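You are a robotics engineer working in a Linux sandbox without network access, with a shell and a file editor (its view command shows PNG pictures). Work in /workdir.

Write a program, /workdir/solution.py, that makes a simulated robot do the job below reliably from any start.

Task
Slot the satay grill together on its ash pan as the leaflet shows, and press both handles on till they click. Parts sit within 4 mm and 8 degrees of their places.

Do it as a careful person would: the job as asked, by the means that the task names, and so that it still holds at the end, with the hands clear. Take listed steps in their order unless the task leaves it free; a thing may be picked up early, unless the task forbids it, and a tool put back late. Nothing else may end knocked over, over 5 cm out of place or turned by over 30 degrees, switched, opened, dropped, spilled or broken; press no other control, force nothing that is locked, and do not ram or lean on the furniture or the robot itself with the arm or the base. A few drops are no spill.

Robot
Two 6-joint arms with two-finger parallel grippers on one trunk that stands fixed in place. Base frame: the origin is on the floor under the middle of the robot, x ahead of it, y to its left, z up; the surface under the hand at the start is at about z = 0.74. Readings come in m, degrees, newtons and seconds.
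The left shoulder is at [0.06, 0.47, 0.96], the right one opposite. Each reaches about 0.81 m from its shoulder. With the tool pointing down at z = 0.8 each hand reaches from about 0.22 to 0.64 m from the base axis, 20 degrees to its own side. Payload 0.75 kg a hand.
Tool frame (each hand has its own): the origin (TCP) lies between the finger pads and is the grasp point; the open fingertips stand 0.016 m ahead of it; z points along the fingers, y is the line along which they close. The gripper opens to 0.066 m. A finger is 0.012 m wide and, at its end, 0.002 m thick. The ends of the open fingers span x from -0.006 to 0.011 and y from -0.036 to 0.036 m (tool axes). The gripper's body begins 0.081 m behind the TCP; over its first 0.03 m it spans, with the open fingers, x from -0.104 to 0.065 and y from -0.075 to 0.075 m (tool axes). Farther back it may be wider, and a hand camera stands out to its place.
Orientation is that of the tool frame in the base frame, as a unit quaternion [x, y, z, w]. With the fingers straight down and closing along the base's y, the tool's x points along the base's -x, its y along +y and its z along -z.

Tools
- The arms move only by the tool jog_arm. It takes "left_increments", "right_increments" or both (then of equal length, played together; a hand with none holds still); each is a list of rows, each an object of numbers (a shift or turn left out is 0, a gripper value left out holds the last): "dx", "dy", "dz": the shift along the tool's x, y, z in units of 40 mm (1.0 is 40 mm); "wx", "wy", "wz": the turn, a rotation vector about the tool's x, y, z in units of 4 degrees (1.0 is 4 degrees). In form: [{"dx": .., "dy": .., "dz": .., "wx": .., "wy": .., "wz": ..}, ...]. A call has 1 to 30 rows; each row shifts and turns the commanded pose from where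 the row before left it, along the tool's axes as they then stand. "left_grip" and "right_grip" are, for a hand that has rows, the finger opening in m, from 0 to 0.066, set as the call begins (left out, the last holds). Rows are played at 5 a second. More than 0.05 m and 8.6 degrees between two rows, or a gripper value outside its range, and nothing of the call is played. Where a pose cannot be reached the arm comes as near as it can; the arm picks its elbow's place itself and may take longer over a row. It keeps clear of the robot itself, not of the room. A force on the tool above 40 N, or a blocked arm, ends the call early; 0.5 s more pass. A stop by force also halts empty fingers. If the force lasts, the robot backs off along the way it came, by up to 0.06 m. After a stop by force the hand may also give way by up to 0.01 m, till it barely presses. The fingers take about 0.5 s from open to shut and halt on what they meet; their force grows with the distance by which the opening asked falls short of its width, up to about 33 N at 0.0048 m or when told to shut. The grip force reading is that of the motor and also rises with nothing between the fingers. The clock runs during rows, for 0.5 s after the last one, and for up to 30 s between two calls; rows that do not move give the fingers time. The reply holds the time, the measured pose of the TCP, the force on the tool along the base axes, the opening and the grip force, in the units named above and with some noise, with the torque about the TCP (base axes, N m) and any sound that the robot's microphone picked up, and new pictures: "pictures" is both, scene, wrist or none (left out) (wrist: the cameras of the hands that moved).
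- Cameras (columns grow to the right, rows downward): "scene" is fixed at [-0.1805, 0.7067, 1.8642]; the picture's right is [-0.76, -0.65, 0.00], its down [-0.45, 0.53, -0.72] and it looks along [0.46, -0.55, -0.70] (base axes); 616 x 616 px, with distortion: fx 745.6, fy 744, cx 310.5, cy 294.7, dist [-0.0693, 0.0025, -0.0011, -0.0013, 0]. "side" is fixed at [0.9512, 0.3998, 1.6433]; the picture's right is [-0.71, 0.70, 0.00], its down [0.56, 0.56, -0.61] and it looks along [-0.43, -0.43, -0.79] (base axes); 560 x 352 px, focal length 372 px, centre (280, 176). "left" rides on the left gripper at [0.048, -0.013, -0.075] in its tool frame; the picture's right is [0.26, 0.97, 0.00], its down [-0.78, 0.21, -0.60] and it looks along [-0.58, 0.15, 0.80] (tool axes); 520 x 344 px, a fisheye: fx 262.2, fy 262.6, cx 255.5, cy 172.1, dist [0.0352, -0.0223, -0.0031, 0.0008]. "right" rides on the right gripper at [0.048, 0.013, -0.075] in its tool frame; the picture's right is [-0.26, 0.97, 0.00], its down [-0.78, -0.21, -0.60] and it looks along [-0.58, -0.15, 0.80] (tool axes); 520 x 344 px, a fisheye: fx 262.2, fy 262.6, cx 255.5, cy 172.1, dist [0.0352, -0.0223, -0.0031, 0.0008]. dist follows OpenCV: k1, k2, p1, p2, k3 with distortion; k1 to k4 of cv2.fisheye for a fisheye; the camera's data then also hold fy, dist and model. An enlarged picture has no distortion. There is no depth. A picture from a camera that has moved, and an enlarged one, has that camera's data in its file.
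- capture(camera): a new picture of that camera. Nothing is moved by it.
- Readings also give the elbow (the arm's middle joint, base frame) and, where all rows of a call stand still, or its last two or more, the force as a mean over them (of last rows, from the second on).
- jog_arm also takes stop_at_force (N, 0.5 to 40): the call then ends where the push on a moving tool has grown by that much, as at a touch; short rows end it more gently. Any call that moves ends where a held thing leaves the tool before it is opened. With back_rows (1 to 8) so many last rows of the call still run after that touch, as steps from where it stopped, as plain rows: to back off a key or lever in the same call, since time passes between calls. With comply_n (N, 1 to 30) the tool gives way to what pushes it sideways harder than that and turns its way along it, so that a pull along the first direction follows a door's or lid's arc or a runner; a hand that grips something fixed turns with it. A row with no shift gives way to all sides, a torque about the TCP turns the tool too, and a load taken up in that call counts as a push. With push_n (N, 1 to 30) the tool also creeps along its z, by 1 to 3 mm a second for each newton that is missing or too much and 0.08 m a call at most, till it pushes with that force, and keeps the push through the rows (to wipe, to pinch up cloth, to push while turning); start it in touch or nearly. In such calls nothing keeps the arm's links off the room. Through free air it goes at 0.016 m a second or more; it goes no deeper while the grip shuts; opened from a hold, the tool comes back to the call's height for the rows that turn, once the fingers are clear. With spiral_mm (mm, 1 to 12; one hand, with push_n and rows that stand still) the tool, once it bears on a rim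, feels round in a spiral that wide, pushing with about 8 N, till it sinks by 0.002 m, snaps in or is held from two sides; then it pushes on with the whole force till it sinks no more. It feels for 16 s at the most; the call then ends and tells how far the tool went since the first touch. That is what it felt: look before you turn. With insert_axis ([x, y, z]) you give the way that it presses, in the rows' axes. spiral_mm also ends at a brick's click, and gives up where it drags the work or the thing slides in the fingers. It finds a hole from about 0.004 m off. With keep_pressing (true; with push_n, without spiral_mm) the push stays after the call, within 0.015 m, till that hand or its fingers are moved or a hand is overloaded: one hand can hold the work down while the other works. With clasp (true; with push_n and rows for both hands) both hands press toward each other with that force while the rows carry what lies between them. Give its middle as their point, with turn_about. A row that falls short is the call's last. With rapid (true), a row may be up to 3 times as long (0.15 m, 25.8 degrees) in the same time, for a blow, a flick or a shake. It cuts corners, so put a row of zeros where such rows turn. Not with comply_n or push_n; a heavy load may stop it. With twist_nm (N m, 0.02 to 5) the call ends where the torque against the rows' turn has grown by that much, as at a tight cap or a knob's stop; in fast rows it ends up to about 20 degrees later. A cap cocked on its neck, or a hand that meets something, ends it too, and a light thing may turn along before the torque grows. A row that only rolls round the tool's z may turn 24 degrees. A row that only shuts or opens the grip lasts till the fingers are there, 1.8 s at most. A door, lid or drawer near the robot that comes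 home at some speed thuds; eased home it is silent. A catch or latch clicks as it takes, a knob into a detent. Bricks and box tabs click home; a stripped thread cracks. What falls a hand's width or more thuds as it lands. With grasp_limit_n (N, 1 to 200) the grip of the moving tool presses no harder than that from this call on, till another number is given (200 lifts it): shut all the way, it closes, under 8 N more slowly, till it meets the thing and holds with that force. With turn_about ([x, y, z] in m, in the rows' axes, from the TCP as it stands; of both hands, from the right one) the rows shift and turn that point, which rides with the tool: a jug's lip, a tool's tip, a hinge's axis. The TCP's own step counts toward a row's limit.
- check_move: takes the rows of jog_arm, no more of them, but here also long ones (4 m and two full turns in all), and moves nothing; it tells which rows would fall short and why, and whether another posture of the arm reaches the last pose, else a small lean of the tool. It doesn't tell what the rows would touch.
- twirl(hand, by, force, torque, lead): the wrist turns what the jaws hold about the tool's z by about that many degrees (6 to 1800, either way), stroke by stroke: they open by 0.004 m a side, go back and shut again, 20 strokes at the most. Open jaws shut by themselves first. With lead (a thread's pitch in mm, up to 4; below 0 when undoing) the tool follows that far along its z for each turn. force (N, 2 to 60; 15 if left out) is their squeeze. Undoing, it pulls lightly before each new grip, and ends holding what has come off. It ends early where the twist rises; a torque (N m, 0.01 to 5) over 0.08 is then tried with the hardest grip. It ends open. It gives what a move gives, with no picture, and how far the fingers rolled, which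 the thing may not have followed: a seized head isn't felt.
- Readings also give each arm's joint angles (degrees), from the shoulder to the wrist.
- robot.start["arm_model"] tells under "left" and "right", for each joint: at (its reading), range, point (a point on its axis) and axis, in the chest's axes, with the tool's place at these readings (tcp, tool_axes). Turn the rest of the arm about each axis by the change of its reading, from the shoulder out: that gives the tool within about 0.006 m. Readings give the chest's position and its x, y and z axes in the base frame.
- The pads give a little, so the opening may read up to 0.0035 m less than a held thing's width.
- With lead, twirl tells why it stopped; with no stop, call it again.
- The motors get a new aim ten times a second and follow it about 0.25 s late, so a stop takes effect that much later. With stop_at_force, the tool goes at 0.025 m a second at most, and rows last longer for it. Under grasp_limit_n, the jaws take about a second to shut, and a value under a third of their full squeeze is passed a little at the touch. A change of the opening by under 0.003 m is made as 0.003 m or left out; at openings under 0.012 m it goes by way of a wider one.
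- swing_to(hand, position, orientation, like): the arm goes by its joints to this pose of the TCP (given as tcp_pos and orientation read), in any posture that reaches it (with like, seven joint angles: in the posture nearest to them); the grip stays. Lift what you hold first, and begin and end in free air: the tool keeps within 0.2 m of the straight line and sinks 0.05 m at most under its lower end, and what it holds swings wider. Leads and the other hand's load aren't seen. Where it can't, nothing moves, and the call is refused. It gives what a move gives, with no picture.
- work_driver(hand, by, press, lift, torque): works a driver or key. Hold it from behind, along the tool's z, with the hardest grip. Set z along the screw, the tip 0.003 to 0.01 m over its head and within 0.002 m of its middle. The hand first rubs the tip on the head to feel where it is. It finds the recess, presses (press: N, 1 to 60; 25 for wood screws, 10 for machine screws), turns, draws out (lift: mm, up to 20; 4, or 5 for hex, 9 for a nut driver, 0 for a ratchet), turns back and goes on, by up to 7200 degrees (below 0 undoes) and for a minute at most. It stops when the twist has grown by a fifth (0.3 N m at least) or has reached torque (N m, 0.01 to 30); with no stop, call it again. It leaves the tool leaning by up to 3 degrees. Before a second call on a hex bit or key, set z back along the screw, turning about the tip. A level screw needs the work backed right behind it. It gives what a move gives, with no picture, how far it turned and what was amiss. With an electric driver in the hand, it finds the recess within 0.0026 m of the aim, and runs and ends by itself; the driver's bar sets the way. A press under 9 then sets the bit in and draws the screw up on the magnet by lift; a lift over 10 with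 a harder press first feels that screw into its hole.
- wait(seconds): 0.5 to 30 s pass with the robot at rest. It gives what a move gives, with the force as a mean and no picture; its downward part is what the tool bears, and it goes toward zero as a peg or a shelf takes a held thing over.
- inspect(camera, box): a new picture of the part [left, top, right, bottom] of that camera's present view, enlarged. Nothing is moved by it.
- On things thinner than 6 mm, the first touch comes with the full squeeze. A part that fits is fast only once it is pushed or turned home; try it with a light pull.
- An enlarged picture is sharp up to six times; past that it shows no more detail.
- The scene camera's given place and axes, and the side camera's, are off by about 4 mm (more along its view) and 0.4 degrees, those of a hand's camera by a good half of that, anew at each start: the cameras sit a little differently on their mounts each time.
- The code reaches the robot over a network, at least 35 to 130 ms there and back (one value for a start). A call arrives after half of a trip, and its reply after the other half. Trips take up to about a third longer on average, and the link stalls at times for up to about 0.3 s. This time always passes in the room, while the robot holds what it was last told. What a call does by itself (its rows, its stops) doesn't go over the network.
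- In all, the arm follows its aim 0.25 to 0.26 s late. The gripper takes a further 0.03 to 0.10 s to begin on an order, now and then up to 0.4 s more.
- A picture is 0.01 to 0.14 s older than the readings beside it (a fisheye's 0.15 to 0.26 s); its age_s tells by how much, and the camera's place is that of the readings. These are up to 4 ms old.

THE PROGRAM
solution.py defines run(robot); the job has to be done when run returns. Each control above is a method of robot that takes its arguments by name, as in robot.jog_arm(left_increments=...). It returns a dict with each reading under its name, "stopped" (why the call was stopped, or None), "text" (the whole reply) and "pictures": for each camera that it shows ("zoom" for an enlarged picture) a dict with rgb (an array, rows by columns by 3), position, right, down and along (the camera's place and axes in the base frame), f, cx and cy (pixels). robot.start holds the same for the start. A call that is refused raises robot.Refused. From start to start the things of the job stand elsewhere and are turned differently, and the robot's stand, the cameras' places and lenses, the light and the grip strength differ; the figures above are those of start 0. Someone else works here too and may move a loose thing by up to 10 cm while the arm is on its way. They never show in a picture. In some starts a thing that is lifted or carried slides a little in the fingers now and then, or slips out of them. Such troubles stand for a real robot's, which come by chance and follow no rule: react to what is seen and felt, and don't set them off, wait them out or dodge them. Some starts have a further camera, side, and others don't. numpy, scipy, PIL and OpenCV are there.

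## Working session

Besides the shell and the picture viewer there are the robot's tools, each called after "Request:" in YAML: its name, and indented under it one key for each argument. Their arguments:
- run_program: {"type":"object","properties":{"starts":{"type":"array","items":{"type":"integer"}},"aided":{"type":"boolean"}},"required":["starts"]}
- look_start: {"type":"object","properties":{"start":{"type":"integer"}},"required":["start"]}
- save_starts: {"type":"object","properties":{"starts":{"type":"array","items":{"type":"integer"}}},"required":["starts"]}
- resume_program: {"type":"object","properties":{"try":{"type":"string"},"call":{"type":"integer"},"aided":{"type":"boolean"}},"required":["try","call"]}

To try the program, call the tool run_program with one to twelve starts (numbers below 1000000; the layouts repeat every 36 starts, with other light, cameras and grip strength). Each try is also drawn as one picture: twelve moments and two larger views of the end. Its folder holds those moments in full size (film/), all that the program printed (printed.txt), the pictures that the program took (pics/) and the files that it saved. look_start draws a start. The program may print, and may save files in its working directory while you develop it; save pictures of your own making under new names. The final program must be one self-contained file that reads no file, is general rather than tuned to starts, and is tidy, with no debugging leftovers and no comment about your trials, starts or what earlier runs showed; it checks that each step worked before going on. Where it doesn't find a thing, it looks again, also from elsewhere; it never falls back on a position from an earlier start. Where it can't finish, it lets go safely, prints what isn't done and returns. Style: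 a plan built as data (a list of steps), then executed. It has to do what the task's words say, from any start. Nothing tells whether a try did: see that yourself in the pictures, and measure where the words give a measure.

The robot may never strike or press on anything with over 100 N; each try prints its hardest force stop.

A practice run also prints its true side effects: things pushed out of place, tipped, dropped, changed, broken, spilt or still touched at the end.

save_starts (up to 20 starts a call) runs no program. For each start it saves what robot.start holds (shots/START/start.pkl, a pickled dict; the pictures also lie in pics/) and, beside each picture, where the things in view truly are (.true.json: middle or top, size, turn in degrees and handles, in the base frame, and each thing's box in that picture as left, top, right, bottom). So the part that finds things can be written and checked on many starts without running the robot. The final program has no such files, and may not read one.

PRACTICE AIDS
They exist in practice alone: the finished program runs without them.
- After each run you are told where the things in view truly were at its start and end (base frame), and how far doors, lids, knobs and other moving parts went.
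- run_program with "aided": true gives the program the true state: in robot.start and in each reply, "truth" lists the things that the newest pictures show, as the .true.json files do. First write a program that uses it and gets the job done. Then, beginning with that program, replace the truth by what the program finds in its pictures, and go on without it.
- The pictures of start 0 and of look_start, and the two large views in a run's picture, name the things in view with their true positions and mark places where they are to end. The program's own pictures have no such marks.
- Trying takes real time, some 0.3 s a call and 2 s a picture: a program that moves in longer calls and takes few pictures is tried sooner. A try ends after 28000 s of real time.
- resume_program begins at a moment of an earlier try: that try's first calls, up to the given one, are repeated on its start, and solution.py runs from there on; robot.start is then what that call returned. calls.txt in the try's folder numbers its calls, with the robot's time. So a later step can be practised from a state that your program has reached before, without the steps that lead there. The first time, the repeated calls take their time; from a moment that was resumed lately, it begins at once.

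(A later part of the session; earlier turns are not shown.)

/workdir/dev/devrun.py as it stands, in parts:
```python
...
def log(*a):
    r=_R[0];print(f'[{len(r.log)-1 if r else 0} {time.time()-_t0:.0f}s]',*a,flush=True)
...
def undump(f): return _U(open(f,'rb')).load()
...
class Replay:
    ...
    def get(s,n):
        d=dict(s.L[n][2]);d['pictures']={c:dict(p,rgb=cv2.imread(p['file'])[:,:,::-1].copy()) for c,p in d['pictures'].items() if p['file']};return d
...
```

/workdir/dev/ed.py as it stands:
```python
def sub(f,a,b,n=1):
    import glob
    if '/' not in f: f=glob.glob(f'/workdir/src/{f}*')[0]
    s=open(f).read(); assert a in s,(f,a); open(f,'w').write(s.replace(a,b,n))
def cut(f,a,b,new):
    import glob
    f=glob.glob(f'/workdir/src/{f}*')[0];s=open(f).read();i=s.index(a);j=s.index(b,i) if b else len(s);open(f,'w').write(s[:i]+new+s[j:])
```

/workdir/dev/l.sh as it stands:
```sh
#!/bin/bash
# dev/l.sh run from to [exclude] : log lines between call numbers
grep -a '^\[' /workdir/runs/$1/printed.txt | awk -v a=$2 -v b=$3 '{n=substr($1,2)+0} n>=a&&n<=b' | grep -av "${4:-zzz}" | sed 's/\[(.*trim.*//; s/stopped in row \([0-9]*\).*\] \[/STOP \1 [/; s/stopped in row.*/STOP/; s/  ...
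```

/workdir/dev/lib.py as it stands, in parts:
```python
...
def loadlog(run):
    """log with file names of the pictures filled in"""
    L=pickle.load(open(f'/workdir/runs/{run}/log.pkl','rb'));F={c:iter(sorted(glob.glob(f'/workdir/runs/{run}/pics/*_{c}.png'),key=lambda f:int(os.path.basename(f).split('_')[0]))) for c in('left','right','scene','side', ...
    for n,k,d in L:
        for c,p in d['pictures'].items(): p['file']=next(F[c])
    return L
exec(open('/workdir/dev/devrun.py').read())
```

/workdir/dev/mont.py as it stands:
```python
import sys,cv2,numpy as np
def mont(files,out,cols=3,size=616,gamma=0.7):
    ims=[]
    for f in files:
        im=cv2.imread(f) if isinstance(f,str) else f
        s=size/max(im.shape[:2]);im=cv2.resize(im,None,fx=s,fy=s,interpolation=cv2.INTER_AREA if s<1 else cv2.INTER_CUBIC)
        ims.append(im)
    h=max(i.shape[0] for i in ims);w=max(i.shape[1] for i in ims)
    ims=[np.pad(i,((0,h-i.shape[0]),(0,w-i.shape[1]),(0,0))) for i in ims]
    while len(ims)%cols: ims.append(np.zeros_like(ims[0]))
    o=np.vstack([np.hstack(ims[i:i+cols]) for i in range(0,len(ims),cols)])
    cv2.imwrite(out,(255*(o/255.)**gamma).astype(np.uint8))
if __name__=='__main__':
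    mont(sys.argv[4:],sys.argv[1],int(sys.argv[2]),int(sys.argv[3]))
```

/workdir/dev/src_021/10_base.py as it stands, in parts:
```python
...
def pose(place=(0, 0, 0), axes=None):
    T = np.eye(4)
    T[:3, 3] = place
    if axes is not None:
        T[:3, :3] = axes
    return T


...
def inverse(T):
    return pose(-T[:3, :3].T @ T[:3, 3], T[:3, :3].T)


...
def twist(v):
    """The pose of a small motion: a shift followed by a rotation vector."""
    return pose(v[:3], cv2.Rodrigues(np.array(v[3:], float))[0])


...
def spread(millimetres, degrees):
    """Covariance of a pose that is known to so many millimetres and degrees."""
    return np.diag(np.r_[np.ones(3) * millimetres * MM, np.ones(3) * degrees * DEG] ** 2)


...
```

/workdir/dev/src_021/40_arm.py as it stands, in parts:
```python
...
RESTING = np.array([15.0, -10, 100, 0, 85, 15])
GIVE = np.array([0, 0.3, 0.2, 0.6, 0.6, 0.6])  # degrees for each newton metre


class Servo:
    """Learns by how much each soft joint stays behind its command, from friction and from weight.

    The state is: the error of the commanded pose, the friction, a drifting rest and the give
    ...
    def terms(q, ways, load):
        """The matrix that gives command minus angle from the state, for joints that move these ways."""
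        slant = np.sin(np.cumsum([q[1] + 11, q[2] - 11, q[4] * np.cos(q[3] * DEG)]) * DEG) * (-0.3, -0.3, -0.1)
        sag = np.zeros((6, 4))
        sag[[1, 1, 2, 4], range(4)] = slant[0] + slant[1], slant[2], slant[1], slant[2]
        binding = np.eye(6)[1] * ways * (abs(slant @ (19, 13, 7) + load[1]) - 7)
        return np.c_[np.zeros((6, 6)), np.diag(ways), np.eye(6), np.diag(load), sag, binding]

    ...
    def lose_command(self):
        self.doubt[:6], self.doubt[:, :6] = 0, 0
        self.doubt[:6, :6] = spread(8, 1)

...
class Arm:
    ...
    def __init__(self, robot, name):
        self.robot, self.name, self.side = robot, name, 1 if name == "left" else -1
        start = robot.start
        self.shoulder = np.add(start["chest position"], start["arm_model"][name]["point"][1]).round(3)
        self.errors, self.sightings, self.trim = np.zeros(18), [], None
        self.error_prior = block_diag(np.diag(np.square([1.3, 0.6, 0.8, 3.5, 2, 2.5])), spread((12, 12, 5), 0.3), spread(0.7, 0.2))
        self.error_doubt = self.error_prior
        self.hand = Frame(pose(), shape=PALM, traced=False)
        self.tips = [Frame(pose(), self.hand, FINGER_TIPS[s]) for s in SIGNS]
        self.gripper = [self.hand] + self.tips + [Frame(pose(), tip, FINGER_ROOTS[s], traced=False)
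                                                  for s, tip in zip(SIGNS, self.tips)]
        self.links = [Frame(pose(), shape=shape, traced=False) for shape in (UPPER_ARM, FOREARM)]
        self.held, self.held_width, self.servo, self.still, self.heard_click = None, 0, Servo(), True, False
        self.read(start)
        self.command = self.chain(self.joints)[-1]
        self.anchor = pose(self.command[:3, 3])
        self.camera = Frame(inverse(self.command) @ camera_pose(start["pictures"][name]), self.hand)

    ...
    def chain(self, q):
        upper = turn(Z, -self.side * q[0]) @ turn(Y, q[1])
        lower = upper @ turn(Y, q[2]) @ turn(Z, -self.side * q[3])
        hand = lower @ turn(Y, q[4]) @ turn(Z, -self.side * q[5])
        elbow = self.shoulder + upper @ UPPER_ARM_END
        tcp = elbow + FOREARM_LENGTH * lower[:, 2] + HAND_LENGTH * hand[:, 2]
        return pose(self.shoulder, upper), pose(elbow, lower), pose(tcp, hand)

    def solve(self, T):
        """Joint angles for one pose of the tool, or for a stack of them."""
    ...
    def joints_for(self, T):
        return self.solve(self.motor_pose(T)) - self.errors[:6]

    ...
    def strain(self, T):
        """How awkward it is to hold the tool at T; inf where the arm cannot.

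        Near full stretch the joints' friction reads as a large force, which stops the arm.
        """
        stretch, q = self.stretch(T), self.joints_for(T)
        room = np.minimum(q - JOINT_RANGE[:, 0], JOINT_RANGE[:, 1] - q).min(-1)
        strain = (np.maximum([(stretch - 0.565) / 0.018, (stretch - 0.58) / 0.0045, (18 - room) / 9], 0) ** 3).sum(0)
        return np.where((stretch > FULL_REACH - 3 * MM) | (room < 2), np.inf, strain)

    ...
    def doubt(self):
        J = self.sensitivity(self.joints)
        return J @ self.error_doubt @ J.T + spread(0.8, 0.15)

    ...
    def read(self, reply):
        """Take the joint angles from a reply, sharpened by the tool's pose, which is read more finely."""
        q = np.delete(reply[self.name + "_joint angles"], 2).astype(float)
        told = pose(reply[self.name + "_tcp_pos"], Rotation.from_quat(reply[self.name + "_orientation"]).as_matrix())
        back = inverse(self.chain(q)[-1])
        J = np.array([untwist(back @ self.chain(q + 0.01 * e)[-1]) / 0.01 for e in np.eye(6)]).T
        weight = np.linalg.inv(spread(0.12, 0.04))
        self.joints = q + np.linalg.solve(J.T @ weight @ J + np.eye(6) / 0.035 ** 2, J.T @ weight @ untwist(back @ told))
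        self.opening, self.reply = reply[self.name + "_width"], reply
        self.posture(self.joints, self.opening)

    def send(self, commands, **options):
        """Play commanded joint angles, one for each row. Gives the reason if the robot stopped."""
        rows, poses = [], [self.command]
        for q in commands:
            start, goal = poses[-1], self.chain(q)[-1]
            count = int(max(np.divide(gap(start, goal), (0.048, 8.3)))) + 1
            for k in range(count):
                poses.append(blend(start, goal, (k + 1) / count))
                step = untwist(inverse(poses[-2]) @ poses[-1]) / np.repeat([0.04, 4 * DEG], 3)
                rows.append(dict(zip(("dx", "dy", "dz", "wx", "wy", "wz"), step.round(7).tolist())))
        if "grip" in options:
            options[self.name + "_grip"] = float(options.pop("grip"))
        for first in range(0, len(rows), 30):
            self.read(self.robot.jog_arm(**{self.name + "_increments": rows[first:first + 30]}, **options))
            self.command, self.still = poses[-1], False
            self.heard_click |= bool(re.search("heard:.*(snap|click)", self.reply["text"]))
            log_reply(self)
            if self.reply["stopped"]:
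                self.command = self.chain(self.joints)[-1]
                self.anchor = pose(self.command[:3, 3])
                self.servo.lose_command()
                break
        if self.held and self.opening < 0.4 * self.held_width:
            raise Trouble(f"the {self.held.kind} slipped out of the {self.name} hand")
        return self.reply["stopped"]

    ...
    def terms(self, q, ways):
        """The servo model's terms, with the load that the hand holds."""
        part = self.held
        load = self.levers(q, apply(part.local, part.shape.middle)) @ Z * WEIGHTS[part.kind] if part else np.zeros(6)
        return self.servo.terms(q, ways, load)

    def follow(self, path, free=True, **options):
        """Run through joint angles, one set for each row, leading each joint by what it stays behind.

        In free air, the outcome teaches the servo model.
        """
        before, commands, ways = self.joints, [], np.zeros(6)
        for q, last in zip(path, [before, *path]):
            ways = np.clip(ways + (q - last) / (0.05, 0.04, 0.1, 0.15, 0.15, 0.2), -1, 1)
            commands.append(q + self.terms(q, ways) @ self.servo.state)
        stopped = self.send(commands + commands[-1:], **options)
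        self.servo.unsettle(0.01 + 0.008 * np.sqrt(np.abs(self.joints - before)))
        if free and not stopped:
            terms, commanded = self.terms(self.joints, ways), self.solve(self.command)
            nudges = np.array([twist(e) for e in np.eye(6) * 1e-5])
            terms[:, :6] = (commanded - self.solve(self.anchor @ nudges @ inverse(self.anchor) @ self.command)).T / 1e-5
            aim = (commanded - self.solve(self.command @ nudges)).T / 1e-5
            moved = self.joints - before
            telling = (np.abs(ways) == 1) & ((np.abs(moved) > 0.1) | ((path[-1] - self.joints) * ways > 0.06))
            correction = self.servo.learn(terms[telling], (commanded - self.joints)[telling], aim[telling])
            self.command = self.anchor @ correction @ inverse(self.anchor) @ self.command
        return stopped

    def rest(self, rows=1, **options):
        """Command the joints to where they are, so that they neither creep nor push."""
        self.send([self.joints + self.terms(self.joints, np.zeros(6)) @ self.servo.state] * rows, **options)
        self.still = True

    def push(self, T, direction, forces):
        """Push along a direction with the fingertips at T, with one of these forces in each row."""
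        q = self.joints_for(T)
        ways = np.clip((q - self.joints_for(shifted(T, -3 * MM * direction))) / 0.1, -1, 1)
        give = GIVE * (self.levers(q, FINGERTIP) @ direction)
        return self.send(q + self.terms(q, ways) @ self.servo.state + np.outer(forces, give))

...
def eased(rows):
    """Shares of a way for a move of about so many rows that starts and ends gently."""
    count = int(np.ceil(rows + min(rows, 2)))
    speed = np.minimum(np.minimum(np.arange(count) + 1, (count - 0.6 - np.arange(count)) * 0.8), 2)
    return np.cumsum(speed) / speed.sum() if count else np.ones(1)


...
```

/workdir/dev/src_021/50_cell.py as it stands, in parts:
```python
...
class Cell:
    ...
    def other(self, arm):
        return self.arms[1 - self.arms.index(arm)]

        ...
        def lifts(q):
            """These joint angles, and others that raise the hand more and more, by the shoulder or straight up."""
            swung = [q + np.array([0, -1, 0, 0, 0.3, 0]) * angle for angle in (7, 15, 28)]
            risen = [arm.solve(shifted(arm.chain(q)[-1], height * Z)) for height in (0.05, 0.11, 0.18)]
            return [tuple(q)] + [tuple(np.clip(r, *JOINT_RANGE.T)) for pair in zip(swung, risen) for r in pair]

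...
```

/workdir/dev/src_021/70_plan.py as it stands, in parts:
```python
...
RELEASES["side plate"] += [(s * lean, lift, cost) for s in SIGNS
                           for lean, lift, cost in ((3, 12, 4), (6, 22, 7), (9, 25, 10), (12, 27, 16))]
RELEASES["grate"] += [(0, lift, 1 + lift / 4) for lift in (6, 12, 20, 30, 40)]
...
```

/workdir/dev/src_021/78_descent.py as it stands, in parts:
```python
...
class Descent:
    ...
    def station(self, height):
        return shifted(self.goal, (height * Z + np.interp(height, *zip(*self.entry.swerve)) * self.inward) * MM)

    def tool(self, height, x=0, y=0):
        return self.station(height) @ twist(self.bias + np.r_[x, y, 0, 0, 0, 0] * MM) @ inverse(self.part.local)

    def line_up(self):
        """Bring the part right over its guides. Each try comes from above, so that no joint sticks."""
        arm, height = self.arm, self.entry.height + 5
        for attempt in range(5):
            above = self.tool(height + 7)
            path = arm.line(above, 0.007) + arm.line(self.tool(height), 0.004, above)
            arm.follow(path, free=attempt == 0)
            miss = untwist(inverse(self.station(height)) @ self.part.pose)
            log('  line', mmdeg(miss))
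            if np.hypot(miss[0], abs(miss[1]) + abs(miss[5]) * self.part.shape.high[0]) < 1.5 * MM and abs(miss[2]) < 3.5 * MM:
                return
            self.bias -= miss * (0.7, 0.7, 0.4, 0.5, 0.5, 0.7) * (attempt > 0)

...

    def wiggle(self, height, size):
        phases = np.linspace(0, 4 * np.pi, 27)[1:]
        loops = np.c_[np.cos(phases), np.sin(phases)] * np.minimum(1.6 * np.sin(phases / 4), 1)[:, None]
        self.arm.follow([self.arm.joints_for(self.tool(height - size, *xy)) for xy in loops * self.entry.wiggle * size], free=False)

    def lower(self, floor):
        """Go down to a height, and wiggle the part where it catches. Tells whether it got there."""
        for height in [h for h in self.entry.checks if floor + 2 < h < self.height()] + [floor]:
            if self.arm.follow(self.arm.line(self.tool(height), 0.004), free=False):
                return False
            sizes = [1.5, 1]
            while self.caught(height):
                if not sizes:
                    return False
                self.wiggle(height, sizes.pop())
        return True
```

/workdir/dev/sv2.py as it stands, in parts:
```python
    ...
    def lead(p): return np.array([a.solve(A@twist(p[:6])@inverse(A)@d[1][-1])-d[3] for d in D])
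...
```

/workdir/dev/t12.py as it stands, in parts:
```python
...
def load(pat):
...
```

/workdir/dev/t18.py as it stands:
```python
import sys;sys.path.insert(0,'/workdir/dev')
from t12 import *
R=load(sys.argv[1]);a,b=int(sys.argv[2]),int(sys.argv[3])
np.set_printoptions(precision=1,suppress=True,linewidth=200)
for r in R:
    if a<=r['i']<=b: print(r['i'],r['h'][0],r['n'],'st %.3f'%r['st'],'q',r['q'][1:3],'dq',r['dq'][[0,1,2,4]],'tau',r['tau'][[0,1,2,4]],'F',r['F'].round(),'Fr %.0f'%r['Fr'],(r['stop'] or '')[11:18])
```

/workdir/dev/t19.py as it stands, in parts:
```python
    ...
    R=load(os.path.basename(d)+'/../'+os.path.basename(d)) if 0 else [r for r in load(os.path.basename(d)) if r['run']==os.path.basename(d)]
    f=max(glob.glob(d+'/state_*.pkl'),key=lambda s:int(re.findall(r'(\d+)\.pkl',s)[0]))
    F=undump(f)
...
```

```bash
cd /workdir && cat > dev/t20.py <<'E'
import sys;sys.path.insert(0,'/workdir/dev')
from lib import *
np.set_printoptions(precision=2,suppress=True,linewidth=200)
for d in sorted(glob.glob('/workdir/runs/021*')+glob.glob('/workdir/runs/017*')):
    L=pickle.load(open(d+'/log.pkl','rb'))
    S=sorted(int(re.findall(r'(\d+)\.pkl',s)[0]) for s in glob.glob(d+'/state_*.pkl'))
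    for i,(n,k,r) in enumerate(L):
        if not r.get('stopped'): continue
        h='left' if 'left' in r['stopped'] else 'right'
        D=np.eye(4);big=0;ok=False
        for j in range(i+1,len(L)):
            k2=L[j][1]
            if h+'_increments' in k2:
                if L[j][2]['stopped']: break
                for row in k2[h+'_increments']: D=D@twist(np.array([row[c] for c in('dx','dy','dz','wx','wy','wz')])*np.repeat([.04,4*DEG],3))
                big+=len(k2[h+'_increments'])>9
            if j in S and big>=3: ok=True;break
        if not ok: continue
        F=undump(f'{d}/state_{j}.pkl');a=F.cell.arms[h=='right'];a.held=None
        q=np.delete(r[h+'_joint angles'],2)
        print(os.path.basename(d),i,h[0],r['stopped'][30:48],'cmd-q',a.solve(a.command@inverse(D))-q,'sag',(a.terms(q,np.zeros(6))@a.servo.state)[1:3],'mm',((a.command@inverse(D))[:3,3]-a.chain(q)[-1][:3,3])/MM)
E
python3 dev/t20.py
```

```text
017_start2 431 l : the held thing l cmd-q [-0.1  -1.06  0.07  0.12 -0.53  0.05] sag [-1.26 -0.26] mm [1.72 0.13 9.97]
017_start3 274 l the force on the t cmd-q [-0.08 -1.3   0.42  0.35 -0.19 -0.27] sag [-1.59 -0.25] mm [ 2.41  0.03 12.26]
017_start6 365 r  the force on the  cmd-q [ 0.01 -0.01 -0.02 -0.01 -0.05  0.01] sag [-2.09 -0.25] mm [0.17 0.11 0.26]
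017_start8 211 l the held thing lef cmd-q [-0.07 -0.84 -0.28 -0.04  0.05  0.31] sag [-1.12 -0.23] mm [ 3.11 -0.07  8.65]
021_start12 123 l the held thing lef cmd-q [-0.14 -0.7   0.01  0.14 -0.34  0.02] sag [-0.97 -0.15] mm [ 1.76 -0.81  5.88]
021_start4 385 l  the held thing le cmd-q [-0.18 -1.42  0.01 -0.15  0.23  0.11] sag [-1.34  0.04] mm [-3.05  2.38  7.87]
021_start4 398 r  the force on the  cmd-q [ 0.25 -1.03 -0.24 -0.36 -0.35  0.06] sag [-1.34 -0.16] mm [ 2.42  2.87 13.65]
021_start4 566 l the force on the t cmd-q [-0.42 -1.43 -0.18 -0.42  0.09 -0.2 ] sag [-2.12  0.4 ] mm [ 5.08  3.32 17.75]
```

```bash
cd /workdir; dev/l.sh 021_start3 300 372 'aim\|travel' 130 | head -60; python3 dev/t18.py 021_start3 300 330
```

```text
[300] BOARD AT [-32.85 -1.83 0. -0. 0.01 4.07] [82, 130, 677, 668, 677]
[300] way directly 14.4 l#2 c2.0 lean50 at(27,56) w3/31 s479 n4 | l#4 c12.4 lean50 at(27,56) w3/31 s582 n48
[305] see side plate 93 0.85 [-0.19 -0.6 -0.01 -0.33 0.03 0.01] 
[306] glide left 1 miss 1.32 mm 0.15 deg 
[308] glide left 1 miss 1.55 mm 0.41 deg 
[309] grasp left side plate 2.5999999999999996 [ 1.48 -0.64 -0.78 0.17 0.01 -0.01]
[310] way directly 12.1 l#4 c12.1 lean50 at(27,54) w3/31 s581 n2
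[318] see side plate 84 0.96 [ 0.21 -0.12 -0.62 -0.13 -0.26 -0.1 ] 
[319] line [ 0.88 -0.62 -1.32 0.24 -0.15 0.13]
[320] down 53 [-0.22 -7.44 54.32 -0.19 0.09 0.21] [5.7, -1.7, 0.3]
[321] down 40 [-0.55 -5.82 41.42 -0.11 0.1 0.09] [5.2, -2.0, 0.8]
[322] down 28 [-2.85 -4.23 33. -0.23 0.44 0.18] [1.9, -1.8, 3.3]
[323] REPLY ['STOP 16 [-15.4, 6.8, -2.2]
[323] down 28 [ 1.07 -2.76 23.4 0.15 -0.12 0.25] [-15.4, 6.8, -2.2]
[324] down 21 [-3.58 -4.33 31.02 -0.58 0.57 -0.02] [-23.1, 13.0, -2.1]
[325] down 21 [-2.81 -9.25 36.42 -1.32 1.07 0.45] [26.9, -14.6, -9.3]
[326] down 21 [-3.9 -9.08 36.24 -1.36 1.1 0.36] [13.4, -6.5, -7.6]
[332] see side plate 75 0.88 [ 1.01 0.19 -0.2 0.2 -1.34 -0.08] 
[333] REPLY ['STOP 3 [-21.5, 11.3, -1.3]
[339] see side plate 87 0.93 [ 0.03 -0.18 -0.26 -0.18 0.04 0.16] 
[340] REPLY ['STOP 4 [-1.7, 1.9, -0.6]
[340] line [-2.3 -7.65 1.57 -0.98 0.49 0.54]
[341] REPLY ['STOP 5 [-24.2, 13.7, -2.9]
[341] line [ 0.05 -5.15 -0.71 -0.13 -0.18 0.56]
[342] REPLY ['STOP 4 [-22.6, 12.5, -3.5]
[342] line [ 1.03 0.69 -9.5 0.53 -0.36 -0. ]
[343] REPLY ['STOP 6 [5.2, -2.4, -1.5]
[343] line [ 1.08 1.36 -9.69 0.57 -0.54 -0.14]
[344] REPLY ['STOP 6 [-23.8, 13.8, -2.7]
[344] line [ 0.48 1.39 -5.47 0.88 -0.48 0.01]
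[345] REPLY ['STOP 4 [-21.8, 11.8, -2.8]
[351] see side plate 90 0.93 [ 0.19 -0. -0.04 0. -0.21 0.02] 
[352] REPLY ['STOP 3 [-19.2, 11.2, -4.3]
[352] line [-0.51 -2.3 -0.64 -0.05 -0.01 0.29]
[353] REPLY ['STOP 4 [1.0, 0.0, -0.9]
[353] line [-1.55 -2.36 2.57 -0.15 0.21 0.01]
[354] REPLY ['STOP 4 [-10.2, 7.0, -2.2]
[354] line [ 1.16 0.94 -6.55 0.35 -0.45 -0.07]
[355] REPLY ['STOP 6 [-23.1, 12.5, -2.3]
[355] line [-0.01 2.07 -6.73 0.46 -0.18 -0.08]
[356] REPLY ['STOP 4 [-16.2, 8.2, -1.5]
[356] line [ 0.6 3.72 -11.45 0.68 -0.15 -0.09]
[357] REPLY ['STOP 4 [-18.6, 11.4, -2.3]
[363] see side plate 86 0.96 [ 0.43 -0.01 -0.17 0.01 -0.5 -0.02] 
[364] REPLY ['STOP 4 [-22.3, 13.6, -2.1]
[364] line [-0.53 2.03 -4.55 1.01 -0.4 0.26]
[365] REPLY ['STOP 5 [-13.7, 6.8, -2.3]
[365] line [-1.31 0.35 -3.43 0.58 -0.13 0.32]
[366] REPLY ['STOP 4 [4.1, -2.8, -1.8]
[366] line [-0.61 -0.11 -6.83 0.36 -0.27 0.42]
[367] REPLY ['STOP 5 [-19.4, 10.7, -2.6]
[367] line [ 0.47 4.19 -10.38 0.88 -0.45 -0.15]
[368] REPLY ['STOP 5 [-16.1, 7.3, -2.6]
[368] line [ 0.19 2.06 -8.06 0.47 -0.22 -0.15]
[369] REPLY ['STOP 4 [8.7, -3.4, -0.4]
[370] TROUBLE the far side plate does not go in
[371] way hand_to_hand 16.9 r#0 c0.3 lean50 at(-27,56) w3/25 s527 n1 | r#6 c14.1 lean51 at(-27,56) w3/31 s582 n20
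301 l 25 st 0.479 q [39.4 86.8] dq [-22.   17.4 -26.7  27.8] tau [-0.4 -2.2 -1.9 -0. ] F [3. 0. 4.] Fr 3 
302 l 1 st 0.479 q [39.4 86.8] dq [0. 0. 0. 0.] tau [-0.4  0.1  0.2 -0.1] F [-0.  1. -0.] Fr -1 
306 l 4 st 0.479 q [41.  86.8] dq [ 0.   1.6  0.  -1. ] tau [ 1.1 -0.5  2.4  2.1] F [-11.   2.   4.] Fr -11 
307 l 6 st 0.479 q [43.7 86.7] dq [ 0.1  2.7 -0.1 -1.2] tau [ 1.3 -0.9  1.1  1.6] F [-6. -0.  4.] Fr -6 
308 l 6 st 0.480 q [45.1 86.5] dq [ 0.   1.4 -0.2 -0.4] tau [ 2.3 -0.6  3.   2.7] F [-13.   0.   5.] Fr -13 
309 l 4 st 0.480 q [45.1 86.5] dq [ 0.   0.   0.  -0.2] tau [1.2 1.  2.1 0.9] F [-6. -0. -0.] Fr -6 
310 l 7 st 0.479 q [40.1 86.7] dq [ 0.  -5.   0.2  2.3] tau [-1.8  4.1 -0.7 -3. ] F [ 11.  -1. -11.] Fr 11 
311 l 17 st 0.584 q [57.1 41.9] dq [ 29.7  17.  -44.8 -10. ] tau [3.5 3.  5.5 5. ] F [-23.  14.  -2.] Fr -27 
312 l 1 st 0.584 q [57.1 41.8] dq [ 0.   0.  -0.1  0.3] tau [2.5 4.7 5.1 3.1] F [-16.   8.  -6.] Fr -18 
313 r 8 st 0.492 q [32.2 82.5] dq [ -1.3 -21.1  26.3 -20.9] tau [ 1.7  1.6 -2.5 -1.8] F [ 8. 13. -3.] Fr 14 
314 r 2 st 0.492 q [32.2 82.5] dq [0.  0.  0.  0.1] tau [-0.4  1.7  2.4  0.8] F [-4. -5. -3.] Fr -7 
319 l 7 st 0.585 q [58.3 41.5] dq [-0.2  1.2  0.  -0.6] tau [1.4 0.8 1.7 1.7] F [-7.  4. -0.] Fr -8 
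320 l 6 st 0.584 q [58.9 42.3] dq [ 0.1  0.6  0.8 -1.3] tau [-1.4 -0.3 -0.9 -0.8] F [ 6. -2.  0.] Fr 6 
321 l 7 st 0.583 q [60.  42.5] dq [ 0.   1.1  0.2 -0.8] tau [-1.  -0.7 -1.  -0.6] F [ 5. -2.  1.] Fr 6 
322 l 7 st 0.583 q [60.7 43. ] dq [ 0.2  0.7  0.5 -1. ] tau [ 0.3 -2.3 -1.5 -0.2] F [ 2. -2.  3.] Fr 3 
323 l 27 st 0.582 q [61.1 43.8] dq [-0.2  0.4  0.8 -0.4] tau [3.2 3.  3.9 2.7] F [-15.   7.  -2.] Fr -17 row 16 
324 l 3 st 0.583 q [61. 43.] dq [ 0.2 -0.1 -0.8  0.1] tau [3.5 3.9 5.8 4.3] F [-23.  13.  -2.] Fr -27 
325 l 27 st 0.582 q [60.4 43.4] dq [-0.2 -0.6  0.4 -0.6] tau [-4.2  4.  -1.7 -4.3] F [ 27. -15.  -9.] Fr 30 
326 l 27 st 0.583 q [60.6 43. ] dq [ 0.1  0.2 -0.4  0.1] tau [-2.5  4.1  0.5 -2. ] F [13. -6. -8.] Fr 14 
327 l 5 st 0.585 q [60.3 41.6] dq [ 0.  -0.3 -1.4  1. ] tau [-1.3  9.5  4.2 -1.1] F [  9.  -5. -15.] Fr 9 
328 l 1 st 0.585 q [60.3 41.5] dq [ 0.   0.  -0.1 -0.4] tau [-1.3  6.5  2.9 -0.8] F [  6.  -3. -10.] Fr 6 
```

```bash
cd /workdir && dev/l.sh 021_start6 345 443 'aim\|travel' 150 | head -60; python3 dev/t18.py 021_start6 380 405
```

```text
[347] see grate 72 0.82 [-0.07 0.16 0.06 0.06 0.03 0.02] 
[348] down 34 [ 0.42 -0.25 35.74 -0.06 -0.01 0.04] [1.4, 0.8, 2.0]
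[349] down 19 [ 0.15 -0. 19.65 -0.02 -0.02 0.24] [0.3, 1.0, 1.5]
[357] see grate 52 0.83 [-0.42 -0.19 -0.36 -0.06 0.1 0.1 ] 
[357] PLACED right grate 0.6 mm 0.1 deg [ 0.15 -50.46 5.64]
[357] STEP left grate t 499.9
[357] way directly 14.7 r#0 c2.0 lean38 at(-0,50) w28/56 s539 n1 | r#9 c12.7 lean45 at(-0,50) w28/49 s577 n38
[362] see grate 83 0.16 [16.16 -7.72 1.09 -3.26 0.75 -2.43] 
[362] LOST grate
[380] hunt grate 0.92 [483, 191] 247 0.9 [ 774.68 -460.7 763.5 ]
[380] way directly 19.1 r#0 c6.5 lean45 at(0,50) w28/56 s580 n1 | r#8 c12.6 lean45 at(0,50) w28/49 s576 n20
[385] see grate 81 0.89 [ 0.59 0.29 0.7 0.04 -0.01 -0.1 ] 
[386] glide right 1 miss 0.93 mm 0.26 deg 
[388] glide right 1 miss 1.37 mm 0.27 deg 
[389] grasp right grate 27.599999999999998 [-1.14 -0.37 0.94 0.18 0.02 -0.42]
[390] REPLY ['STOP 6 [10.2, 1.3, 0.1]
[392] TROUBLE the grate does not come loose
[392] way directly 20.0 r#0 c6.8 lean45 at(0,50) w28/56 s581 n1 | r#8 c13.2 lean45 at(0,50) w28/49 s578 n18
[397] see grate 83 0.89 [ 2.15 -1.79 0.22 -0.03 -0.04 0.34] 
[398] glide right 1 miss 2.50 mm 0.65 deg 
[400] glide right 1 miss 0.33 mm 0.22 deg 
[401] grasp right grate 27.599999999999998 [-0.46 -0.03 1.15 0.5 0.22 -0.08]
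[402] REPLY ['STOP 5 [10.9, 0.5, 0.0]
[404] TROUBLE the grate does not come loose
[404] way directly 20.8 r#0 c7.8 lean45 at(0,50) w28/56 s583 n1 | r#8 c13.0 lean45 at(0,50) w28/49 s578 n16
[409] see grate 82 0.89 [ 1.1 -1.85 0.11 0.01 0.01 0.33] 
[410] glide right 1 miss 1.58 mm 0.51 deg 
[412] glide right 1 miss 1.04 mm 0.22 deg 
[413] grasp right grate 27.599999999999998 [-1.49 0.53 -0.18 -0.17 -0.33 -0.01]
[414] REPLY ['STOP 4 [8.5, 1.0, 0.2]
[416] TROUBLE the grate does not come loose
[416] way directly 21.8 r#0 c9.0 lean45 at(0,50) w28/56 s584 n1 | r#8 c12.9 lean45 at(0,50) w28/49 s577 n12
[421] see grate 82 0.9 [ 0.97 0.75 -0.09 -0.06 0.03 0.78] 
[423] glide right 2 miss 2.75 mm 0.56 deg 
[426] glide right 2 miss 0.88 mm 0.17 deg 
[427] grasp right grate 27.599999999999998 [ 0.03 1.13 -0.35 -0.25 -0.24 0.12]
[428] REPLY ['STOP 4 [11.2, 0.7, 0.3]
[430] TROUBLE the grate does not come loose
[430] way directly 24.9 r#0 c8.5 lean45 at(0,50) w28/56 s584 n1 | r#8 c16.4 lean45 at(0,50) w28/49 s581 n11
[435] see grate 83 0.9 [ 0.63 -5.72 -0.15 -0.02 -0.04 -2.02] 
[436] glide right 1 miss 0.96 mm 0.27 deg 
[438] glide right 1 miss 0.86 mm 0.36 deg 
[439] grasp right grate 27.599999999999998 [-0.48 -0.95 0.33 0.49 0.16 -0.14]
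[440] REPLY ['STOP 4 [11.2, 1.9, 0.3]
[441] REPLY ['STOP 4 [10.0, 0.8, -0.7]
[442] TROUBLE the grate does not come loose
[442] TROUBLE the grate cannot be brought to its place
381 r 16 st 0.580 q [60.7 45.1] dq [ -8.9  70.6 -54.6 -44.1] tau [-1.8  0.5  3.7  3.6] F [-22.  -2.   4.] Fr -22 
382 r 1 st 0.580 q [60.7 44.8] dq [ 0.   0.  -0.3  0.4] tau [-1.4  2.9  3.9  2.3] F [-15.  -2.  -2.] Fr -15 
386 r 3 st 0.580 q [61.9 44.8] dq [ 0.1  1.2  0.  -1.4] tau [-1.3 -1.   1.   1.6] F [-10.  -2.   4.] Fr -10 
387 r 6 st 0.581 q [64.2 44.3] dq [ 0.   2.3 -0.5 -1.4] tau [-2.8  1.1  4.2  3.7] F [-24.  -4.   4.] Fr -24 
388 r 6 st 0.581 q [65.3 44.3] dq [ 0.   1.1  0.  -0.8] tau [-1.1 -2.4 -0.8  0.6] F [-3. -1.  5.] Fr -3 
389 r 4 st 0.581 q [65.3 44.2] dq [ 0.   0.  -0.1  0.3] tau [ 0.7 -0.8 -1.2 -0.7] F [6. 1. 0.] Fr 6 
390 r 7 st 0.581 q [64.9 44.1] dq [ 0.  -0.4 -0.1  1.9] tau [ 0.7 -1.5 -2.3 -1.4] F [10.  1.  0.] Fr 10 row 6 (
391 r 5 st 0.581 q [64.9 44.1] dq [-0.1  0.   0.  -2.1] tau [ 0.6  1.2  0.4 -0. ] F [ 3.  1. -2.] Fr 3 
392 r 3 st 0.581 q [64.9 44. ] dq [ 0.   0.  -0.1 -0.1] tau [0.  4.6 2.9 0.6] F [-3. -0. -6.] Fr -2 
393 r 3 st 0.580 q [59.3 44.7] dq [ 0.1 -5.6  0.7  3.1] tau [ 2.3  1.4 -2.7 -3.5] F [23.  3. -6.] Fr 23 
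394 r 1 st 0.580 q [59.2 44.7] dq [ 0.  -0.1  0.   0.1] tau [-0.1  1.1  0.7  0.2] F [-0.  0. -2.] Fr -0 
398 r 6 st 0.582 q [62.5 43.5] dq [ 0.   3.3 -1.2 -1. ] tau [-1.8 -0.9  1.8  2.2] F [-16.  -3.   4.] Fr -16 
399 r 6 st 0.582 q [64.8 43.3] dq [ 0.   2.3 -0.2 -1. ] tau [-2.  -0.   3.1  3.2] F [-21.  -3.   5.] Fr -21 
400 r 6 st 0.583 q [66.2 42.7] dq [ 0.   1.4 -0.6 -0.6] tau [-2.   0.4  3.2  3.2] F [-20.  -3.   5.] Fr -20 
401 r 4 st 0.584 q [66.2 42.4] dq [ 0.1  0.  -0.3  0.6] tau [-1.4  2.6  3.6  2.2] F [-15.  -2.  -0.] Fr -15 
402 r 7 st 0.584 q [65.8 42.4] dq [ 0.1 -0.4  0.   1.7] tau [ 0.2 -1.6 -2.3 -1.4] F [11.  0.  0.] Fr 11 row 5 (
403 r 6 st 0.583 q [65.8 42.9] dq [-0.3  0.   0.5 -2.7] tau [0.4 1.5 1.6 0.8] F [-5.  1. -1.] Fr -5 
404 r 3 st 0.583 q [65.8 42.6] dq [-0.1  0.  -0.3 -0.3] tau [ 1.3  2.8  0.1 -1.2] F [11.  2. -7.] Fr 12 
405 r 3 st 0.583 q [60.3 43.1] dq [ 0.3 -5.5  0.5  3.7] tau [ 2.5  1.  -3.5 -4. ] F [28.  4. -6.] Fr 28 
```

```bash
cd /workdir && cat > /tmp/p1.py <<'E'
import sys;sys.path.insert(0,'/workdir/dev')
from ed import *
sub('40','''GIVE = np.array([0, 0.3, 0.2, 0.6, 0.6, 0.6])  # degrees for each newton metre
''','''GIVE = np.array([0, 0.3, 0.2, 0.6, 0.6, 0.6])  # degrees for each newton metre
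# With the elbow straighter than this, the friction of shoulder and elbow reads as a force that
# stops the arm if they turn against each other. So there they are always urged the same way.
STRAIGHT_ELBOW, URGE = 55, np.array([0, -0.2, 0.4, 0, -0.2, 0])
SINKING = np.array([0, 10.4, 5.2, 0, 0, 0]) * MM  # of the wrist for each degree, at full stretch
''')
sub('40','''                self.command = self.chain(self.joints)[-1]
                self.anchor''','''                self.command = self.chain(self.joints + 0.8 * self.lead(self.joints))[-1]
                self.anchor''')
sub('40','''self.doubt[:6, :6] = spread(8, 1)''','''self.doubt[:6, :6] = spread((2.5, 2.5, 6), 0.5)''')
sub('40','''    def follow(self, path, free=True, **options):''','''    def lead(self, q, ways=0):
        """By how much the command has to be ahead of joints that move these ways."""
        return self.terms(q, ways * np.ones(6)) @ self.servo.state

    def tacked(self, path):
        """The path, changed so that near full stretch shoulder and elbow take turns, first the one that lifts."""
        def crossing(step):
            change = step[1] - step[0]
            return np.sign(change[2]) * (change[1] * change[2] < 0 and min(step[0][2], step[1][2]) < STRAIGHT_ELBOW)

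        for crossed, steps in itertools.groupby(zip([self.joints, *path], path), crossing):
            (first, *_), rows = zip(*steps)
            top = np.minimum(first, rows[-1])
            up, down = (first - top) @ SINKING, (rows[-1] - top) @ SINKING
            if crossed and min(up, down) > 2 * MM:
                between = first + (rows[-1] - first) * up / (up + down)
                low, high = (self.chain(q)[-1] @ pose(-HAND_LENGTH * Z) for q in (between, np.where(SINKING, top, between)))
                top = self.solve(pose(high[:3, 3], low[:3, :3]) @ pose(HAND_LENGTH * Z))
                pace = np.clip(gap(self.chain(first)[-1], self.chain(rows[-1])[-1])[0] / len(rows), 4 * MM, (up + down) / len(rows))
                rows = [a + (b - a) * share for a, b, way in ((first, top, up), (top, rows[-1], down)) for share in eased(way / pace)]
            yield from rows

    def follow(self, path, free=True, **options):''')
sub('40','''        before, commands, ways = self.joints, [], np.zeros(6)
        for q, last in zip(path, [before, *path]):
            ways = np.clip(ways + (q - last) / (0.05, 0.04, 0.1, 0.15, 0.15, 0.2), -1, 1)
            commands.append(q + self.terms(q, ways) @ self.servo.state)
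''','''        before, path, commands, ways, sinking = self.joints, list(self.tacked(path)), [], np.zeros(6), 0
        for q, last in zip(path, [before, *path]):
            ways = np.clip(ways + (q - last) / (0.05, 0.04, 0.1, 0.15, 0.15, 0.2), -1, 1)
            sinking = np.clip(sinking + (q - last) @ SINKING / (0.4 * MM), -1, 1)
            if q[2] < STRAIGHT_ELBOW:
                ways[1:3], q = sinking, q + sinking * URGE
            commands.append(q + self.lead(q, ways))
''')
sub('40','''((path[-1] - self.joints) * ways > 0.06))
''','''((path[-1] - self.joints) * ways > 0.06))
            telling[1:3] &= path[-1][2] >= STRAIGHT_ELBOW or moved[1:3] * sinking > 0.1
''')
sub('40','''self.send([self.joints + self.terms(self.joints, np.zeros(6)) @ self.servo.state] * rows''','''self.send([self.joints + self.lead(self.joints)] * rows''')
sub('40','''self.send(q + self.terms(q, ways) @ self.servo.state + np.outer''','''self.send(q + self.lead(q, ways) + np.outer''')
cut('78','''    def tool(self, height, x=0, y=0):''','''    def line_up''','''    def tool(self, height):
        return self.station(height) @ twist(self.bias) @ inverse(self.part.local)

''')
cut('78','''    def wiggle(''','''    def lower''','''    def wiggle(self, height, size):
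        """Move the part round in small loops while it bears on an edge; near full stretch, by tilting it a little."""
        arm, grip, middle = self.arm, inverse(self.part.local), self.tool(height - size)
        nudges = np.array([twist(e) for e in np.sqrt(spread((1, 1, 2), 0.3))])
        q = arm.joints_for(middle)
        rates = arm.joints_for(middle @ self.part.local @ nudges @ grip) - q
        if q[2] < STRAIGHT_ELBOW:
            rates = rates - rates[:, 1:3] @ np.linalg.pinv(rates[2:, 1:3]) @ rates[2:]
        phases = np.linspace(0, 4 * np.pi, 27)[1:]
        loops = np.c_[np.cos(phases), np.sin(phases)] * np.minimum(1.6 * np.sin(phases / 4), 1)[:, None]
        arm.follow(q + size * (loops * self.entry.wiggle) @ rates[:2], free=False)

''')
E
python3 /tmp/p1.py && cat dev/ed.py && grep -n "def tool" -A4 src/78_descent.py
for d in runs/021*; do echo $d $(grep -a -A40 'STEP far side' $d/printed.txt | grep -a 'way' | head -3 | tail -1| cut -c1-110); done
```

```text
def sub(f,a,b,n=1):
    import glob
    if '/' not in f: f=glob.glob(f'/workdir/src/{f}*')[0]
    s=open(f).read(); assert a in s,(f,a); open(f,'w').write(s.replace(a,b,n))
def cut(f,a,b,new):
    import glob
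    f=glob.glob(f'/workdir/src/{f}*')[0];s=open(f).read();i=s.index(a);j=s.index(b,i) if b else len(s);open(f,'w').write(s[:i]+new+s[j:])
16:    def tool(self, height):
17-        return self.station(height) @ twist(self.bias) @ inverse(self.part.local)
18-
19-    def line_up(self):
20-        """Bring the part right over its guides. Each try comes from above, so that no joint sticks."""
runs/021_start10 [253 612s] way directly 0.9 l#2 c0.4 lean20 at(18,57) w3/31 s524 n7 | l#0 c0.4 lean20 at(18,57) w3/31 s550 n10
runs/021_start11 [216 476s] way directly 5.6 r#2 c5.6 lean40 at(-18,58) w3/31 s578 n1
runs/021_start12 [240 596s] way directly 7.9 r#2 c7.9 lean50 at(-18,57) w3/31 s576 n3
runs/021_start14 [199 448s] way directly 5.9 r#2 c5.9 lean40 at(-27,58) w3/31 s578 n1
runs/021_start17 [312 772s] way directly 7.1 r#2 c7.1 lean40 at(-28,57) w3/31 s580 n1
runs/021_start3 [310 672s] way directly 12.1 l#4 c12.1 lean50 at(27,54) w3/31 s581 n2
runs/021_start4 [315 793s] way directly 12.8 l#4 c12.8 lean50 at(28,56) w3/31 s583 n2
runs/021_start5 [222 500s] way directly 7.9 r#2 c7.9 lean50 at(-18,57) w3/31 s577 n2
runs/021_start6 [250 566s] way directly 12.8 l#4 c12.8 lean50 at(27,55) w3/31 s584 n2
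runs/021_start9 [240 546s] way directly 7.3 r#2 c7.3 lean50 at(-19,57) w3/31 s573 n2
```

```bash
cd /workdir && python3 - <<'E'
import sys;sys.path.insert(0,'/workdir/dev')
from ed import *
sub('40','(stretch - 0.565) / 0.018','(stretch - 0.56) / 0.014')
sub('70','((3, 12, 4), (6, 22, 7), (9, 25, 10), (12, 27, 16))','((3, 12, 3.5), (6, 22, 5), (9, 25, 7.5), (12, 27, 12))')
E
dev/l.sh 021_start10 575 700 'aim\|travel' 150 | head -40; ls runs/021_start10 | grep -a 'o05[6-9]\|o06'; grep -a 'hunt bar' runs/021_start10/printed.txt | head -12
```

```text
[593] hunt bar 0.58 [78] 50 0.77 [ 702.79 -328.4 743.99]
[598] see bar 33 0.73 [-0.11 -0.22 -0.04 -0.14 0.06 0. ] 
[599] glide right 1 miss 0.84 mm 0.34 deg 
[602] glide right 2 miss 1.03 mm 0.37 deg 
[604] LOST bar
[621] hunt bar 0.88 [14] 49 0.19 [ 786.28 -246.1 744. ]
[621] hunt bar 0.88 [0] 49 0.14 [ 802.42 -250.04 756.44]
[621] hunt bar 0.87 [4] 44 0.08 [ 780.34 -250.72 772.82]
[621] hunt bar 0.85 [-2] 44 0.05 [ 794.81 -227.25 750.8 ]
[684] hunt bar 0.75 [136] 65 0.97 [ 637.81 -330.66 743.98]
[689] see bar 28 0.79 [ 0.03 -0.12 -0.14 0.01 -0.06 -0.06] 
[690] glide right 1 miss 0.71 mm 0.35 deg 
[692] glide right 1 miss 0.40 mm 0.52 deg 
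[694] LOST bar
o0560_bar.jpg
o0570_bar.jpg
o0593_stock.jpg
o0598_bar.jpg
o0621_stock.jpg
o0684_stock.jpg
o0689_bar.jpg
[57 116s]   hunt bar 0.82 [201] 92 0.97 [ 407.67 -189.76  753.97]
[57 118s]   hunt bar 0.82 [262] 121 0.96 [ 406.13 -257.68  753.97]
[57 119s]   hunt bar 0.68 [74] 46 0.78 [ 648.14 -388.82  743.99]
[57 120s]   hunt bar 0.65 [150] 80 0.91 [ 314.53 -433.39  753.97]
[57 121s]   hunt bar 0.56 [152] 101 0.73 [ 300.16 -282.42  743.97]
[478 1050s]   hunt bar 0.76 [4] 28 0.18 [ 780.99 -254.69  774.93]
[478 1050s]   hunt bar 0.75 [0] 25 0.18 [ 772.57 -249.73  758.64]
[478 1051s]   hunt bar 0.75 [6] 22 0.16 [ 764.02 -241.48  744.  ]
[478 1051s]   hunt bar 0.72 [0] 45 0.23 [ 777.71 -249.61  783.45]
[541 1131s]   hunt bar 0.46 [6] 11 0.38 [ 752.09 -211.6   744.  ]
[541 1131s]   hunt bar 0.4 [2] 16 0.19 [ 756.67 -218.49  764.75]
[541 1132s]   hunt bar 0.34 [3] 22 0.21 [ 752.42 -222.6   754.56]
```

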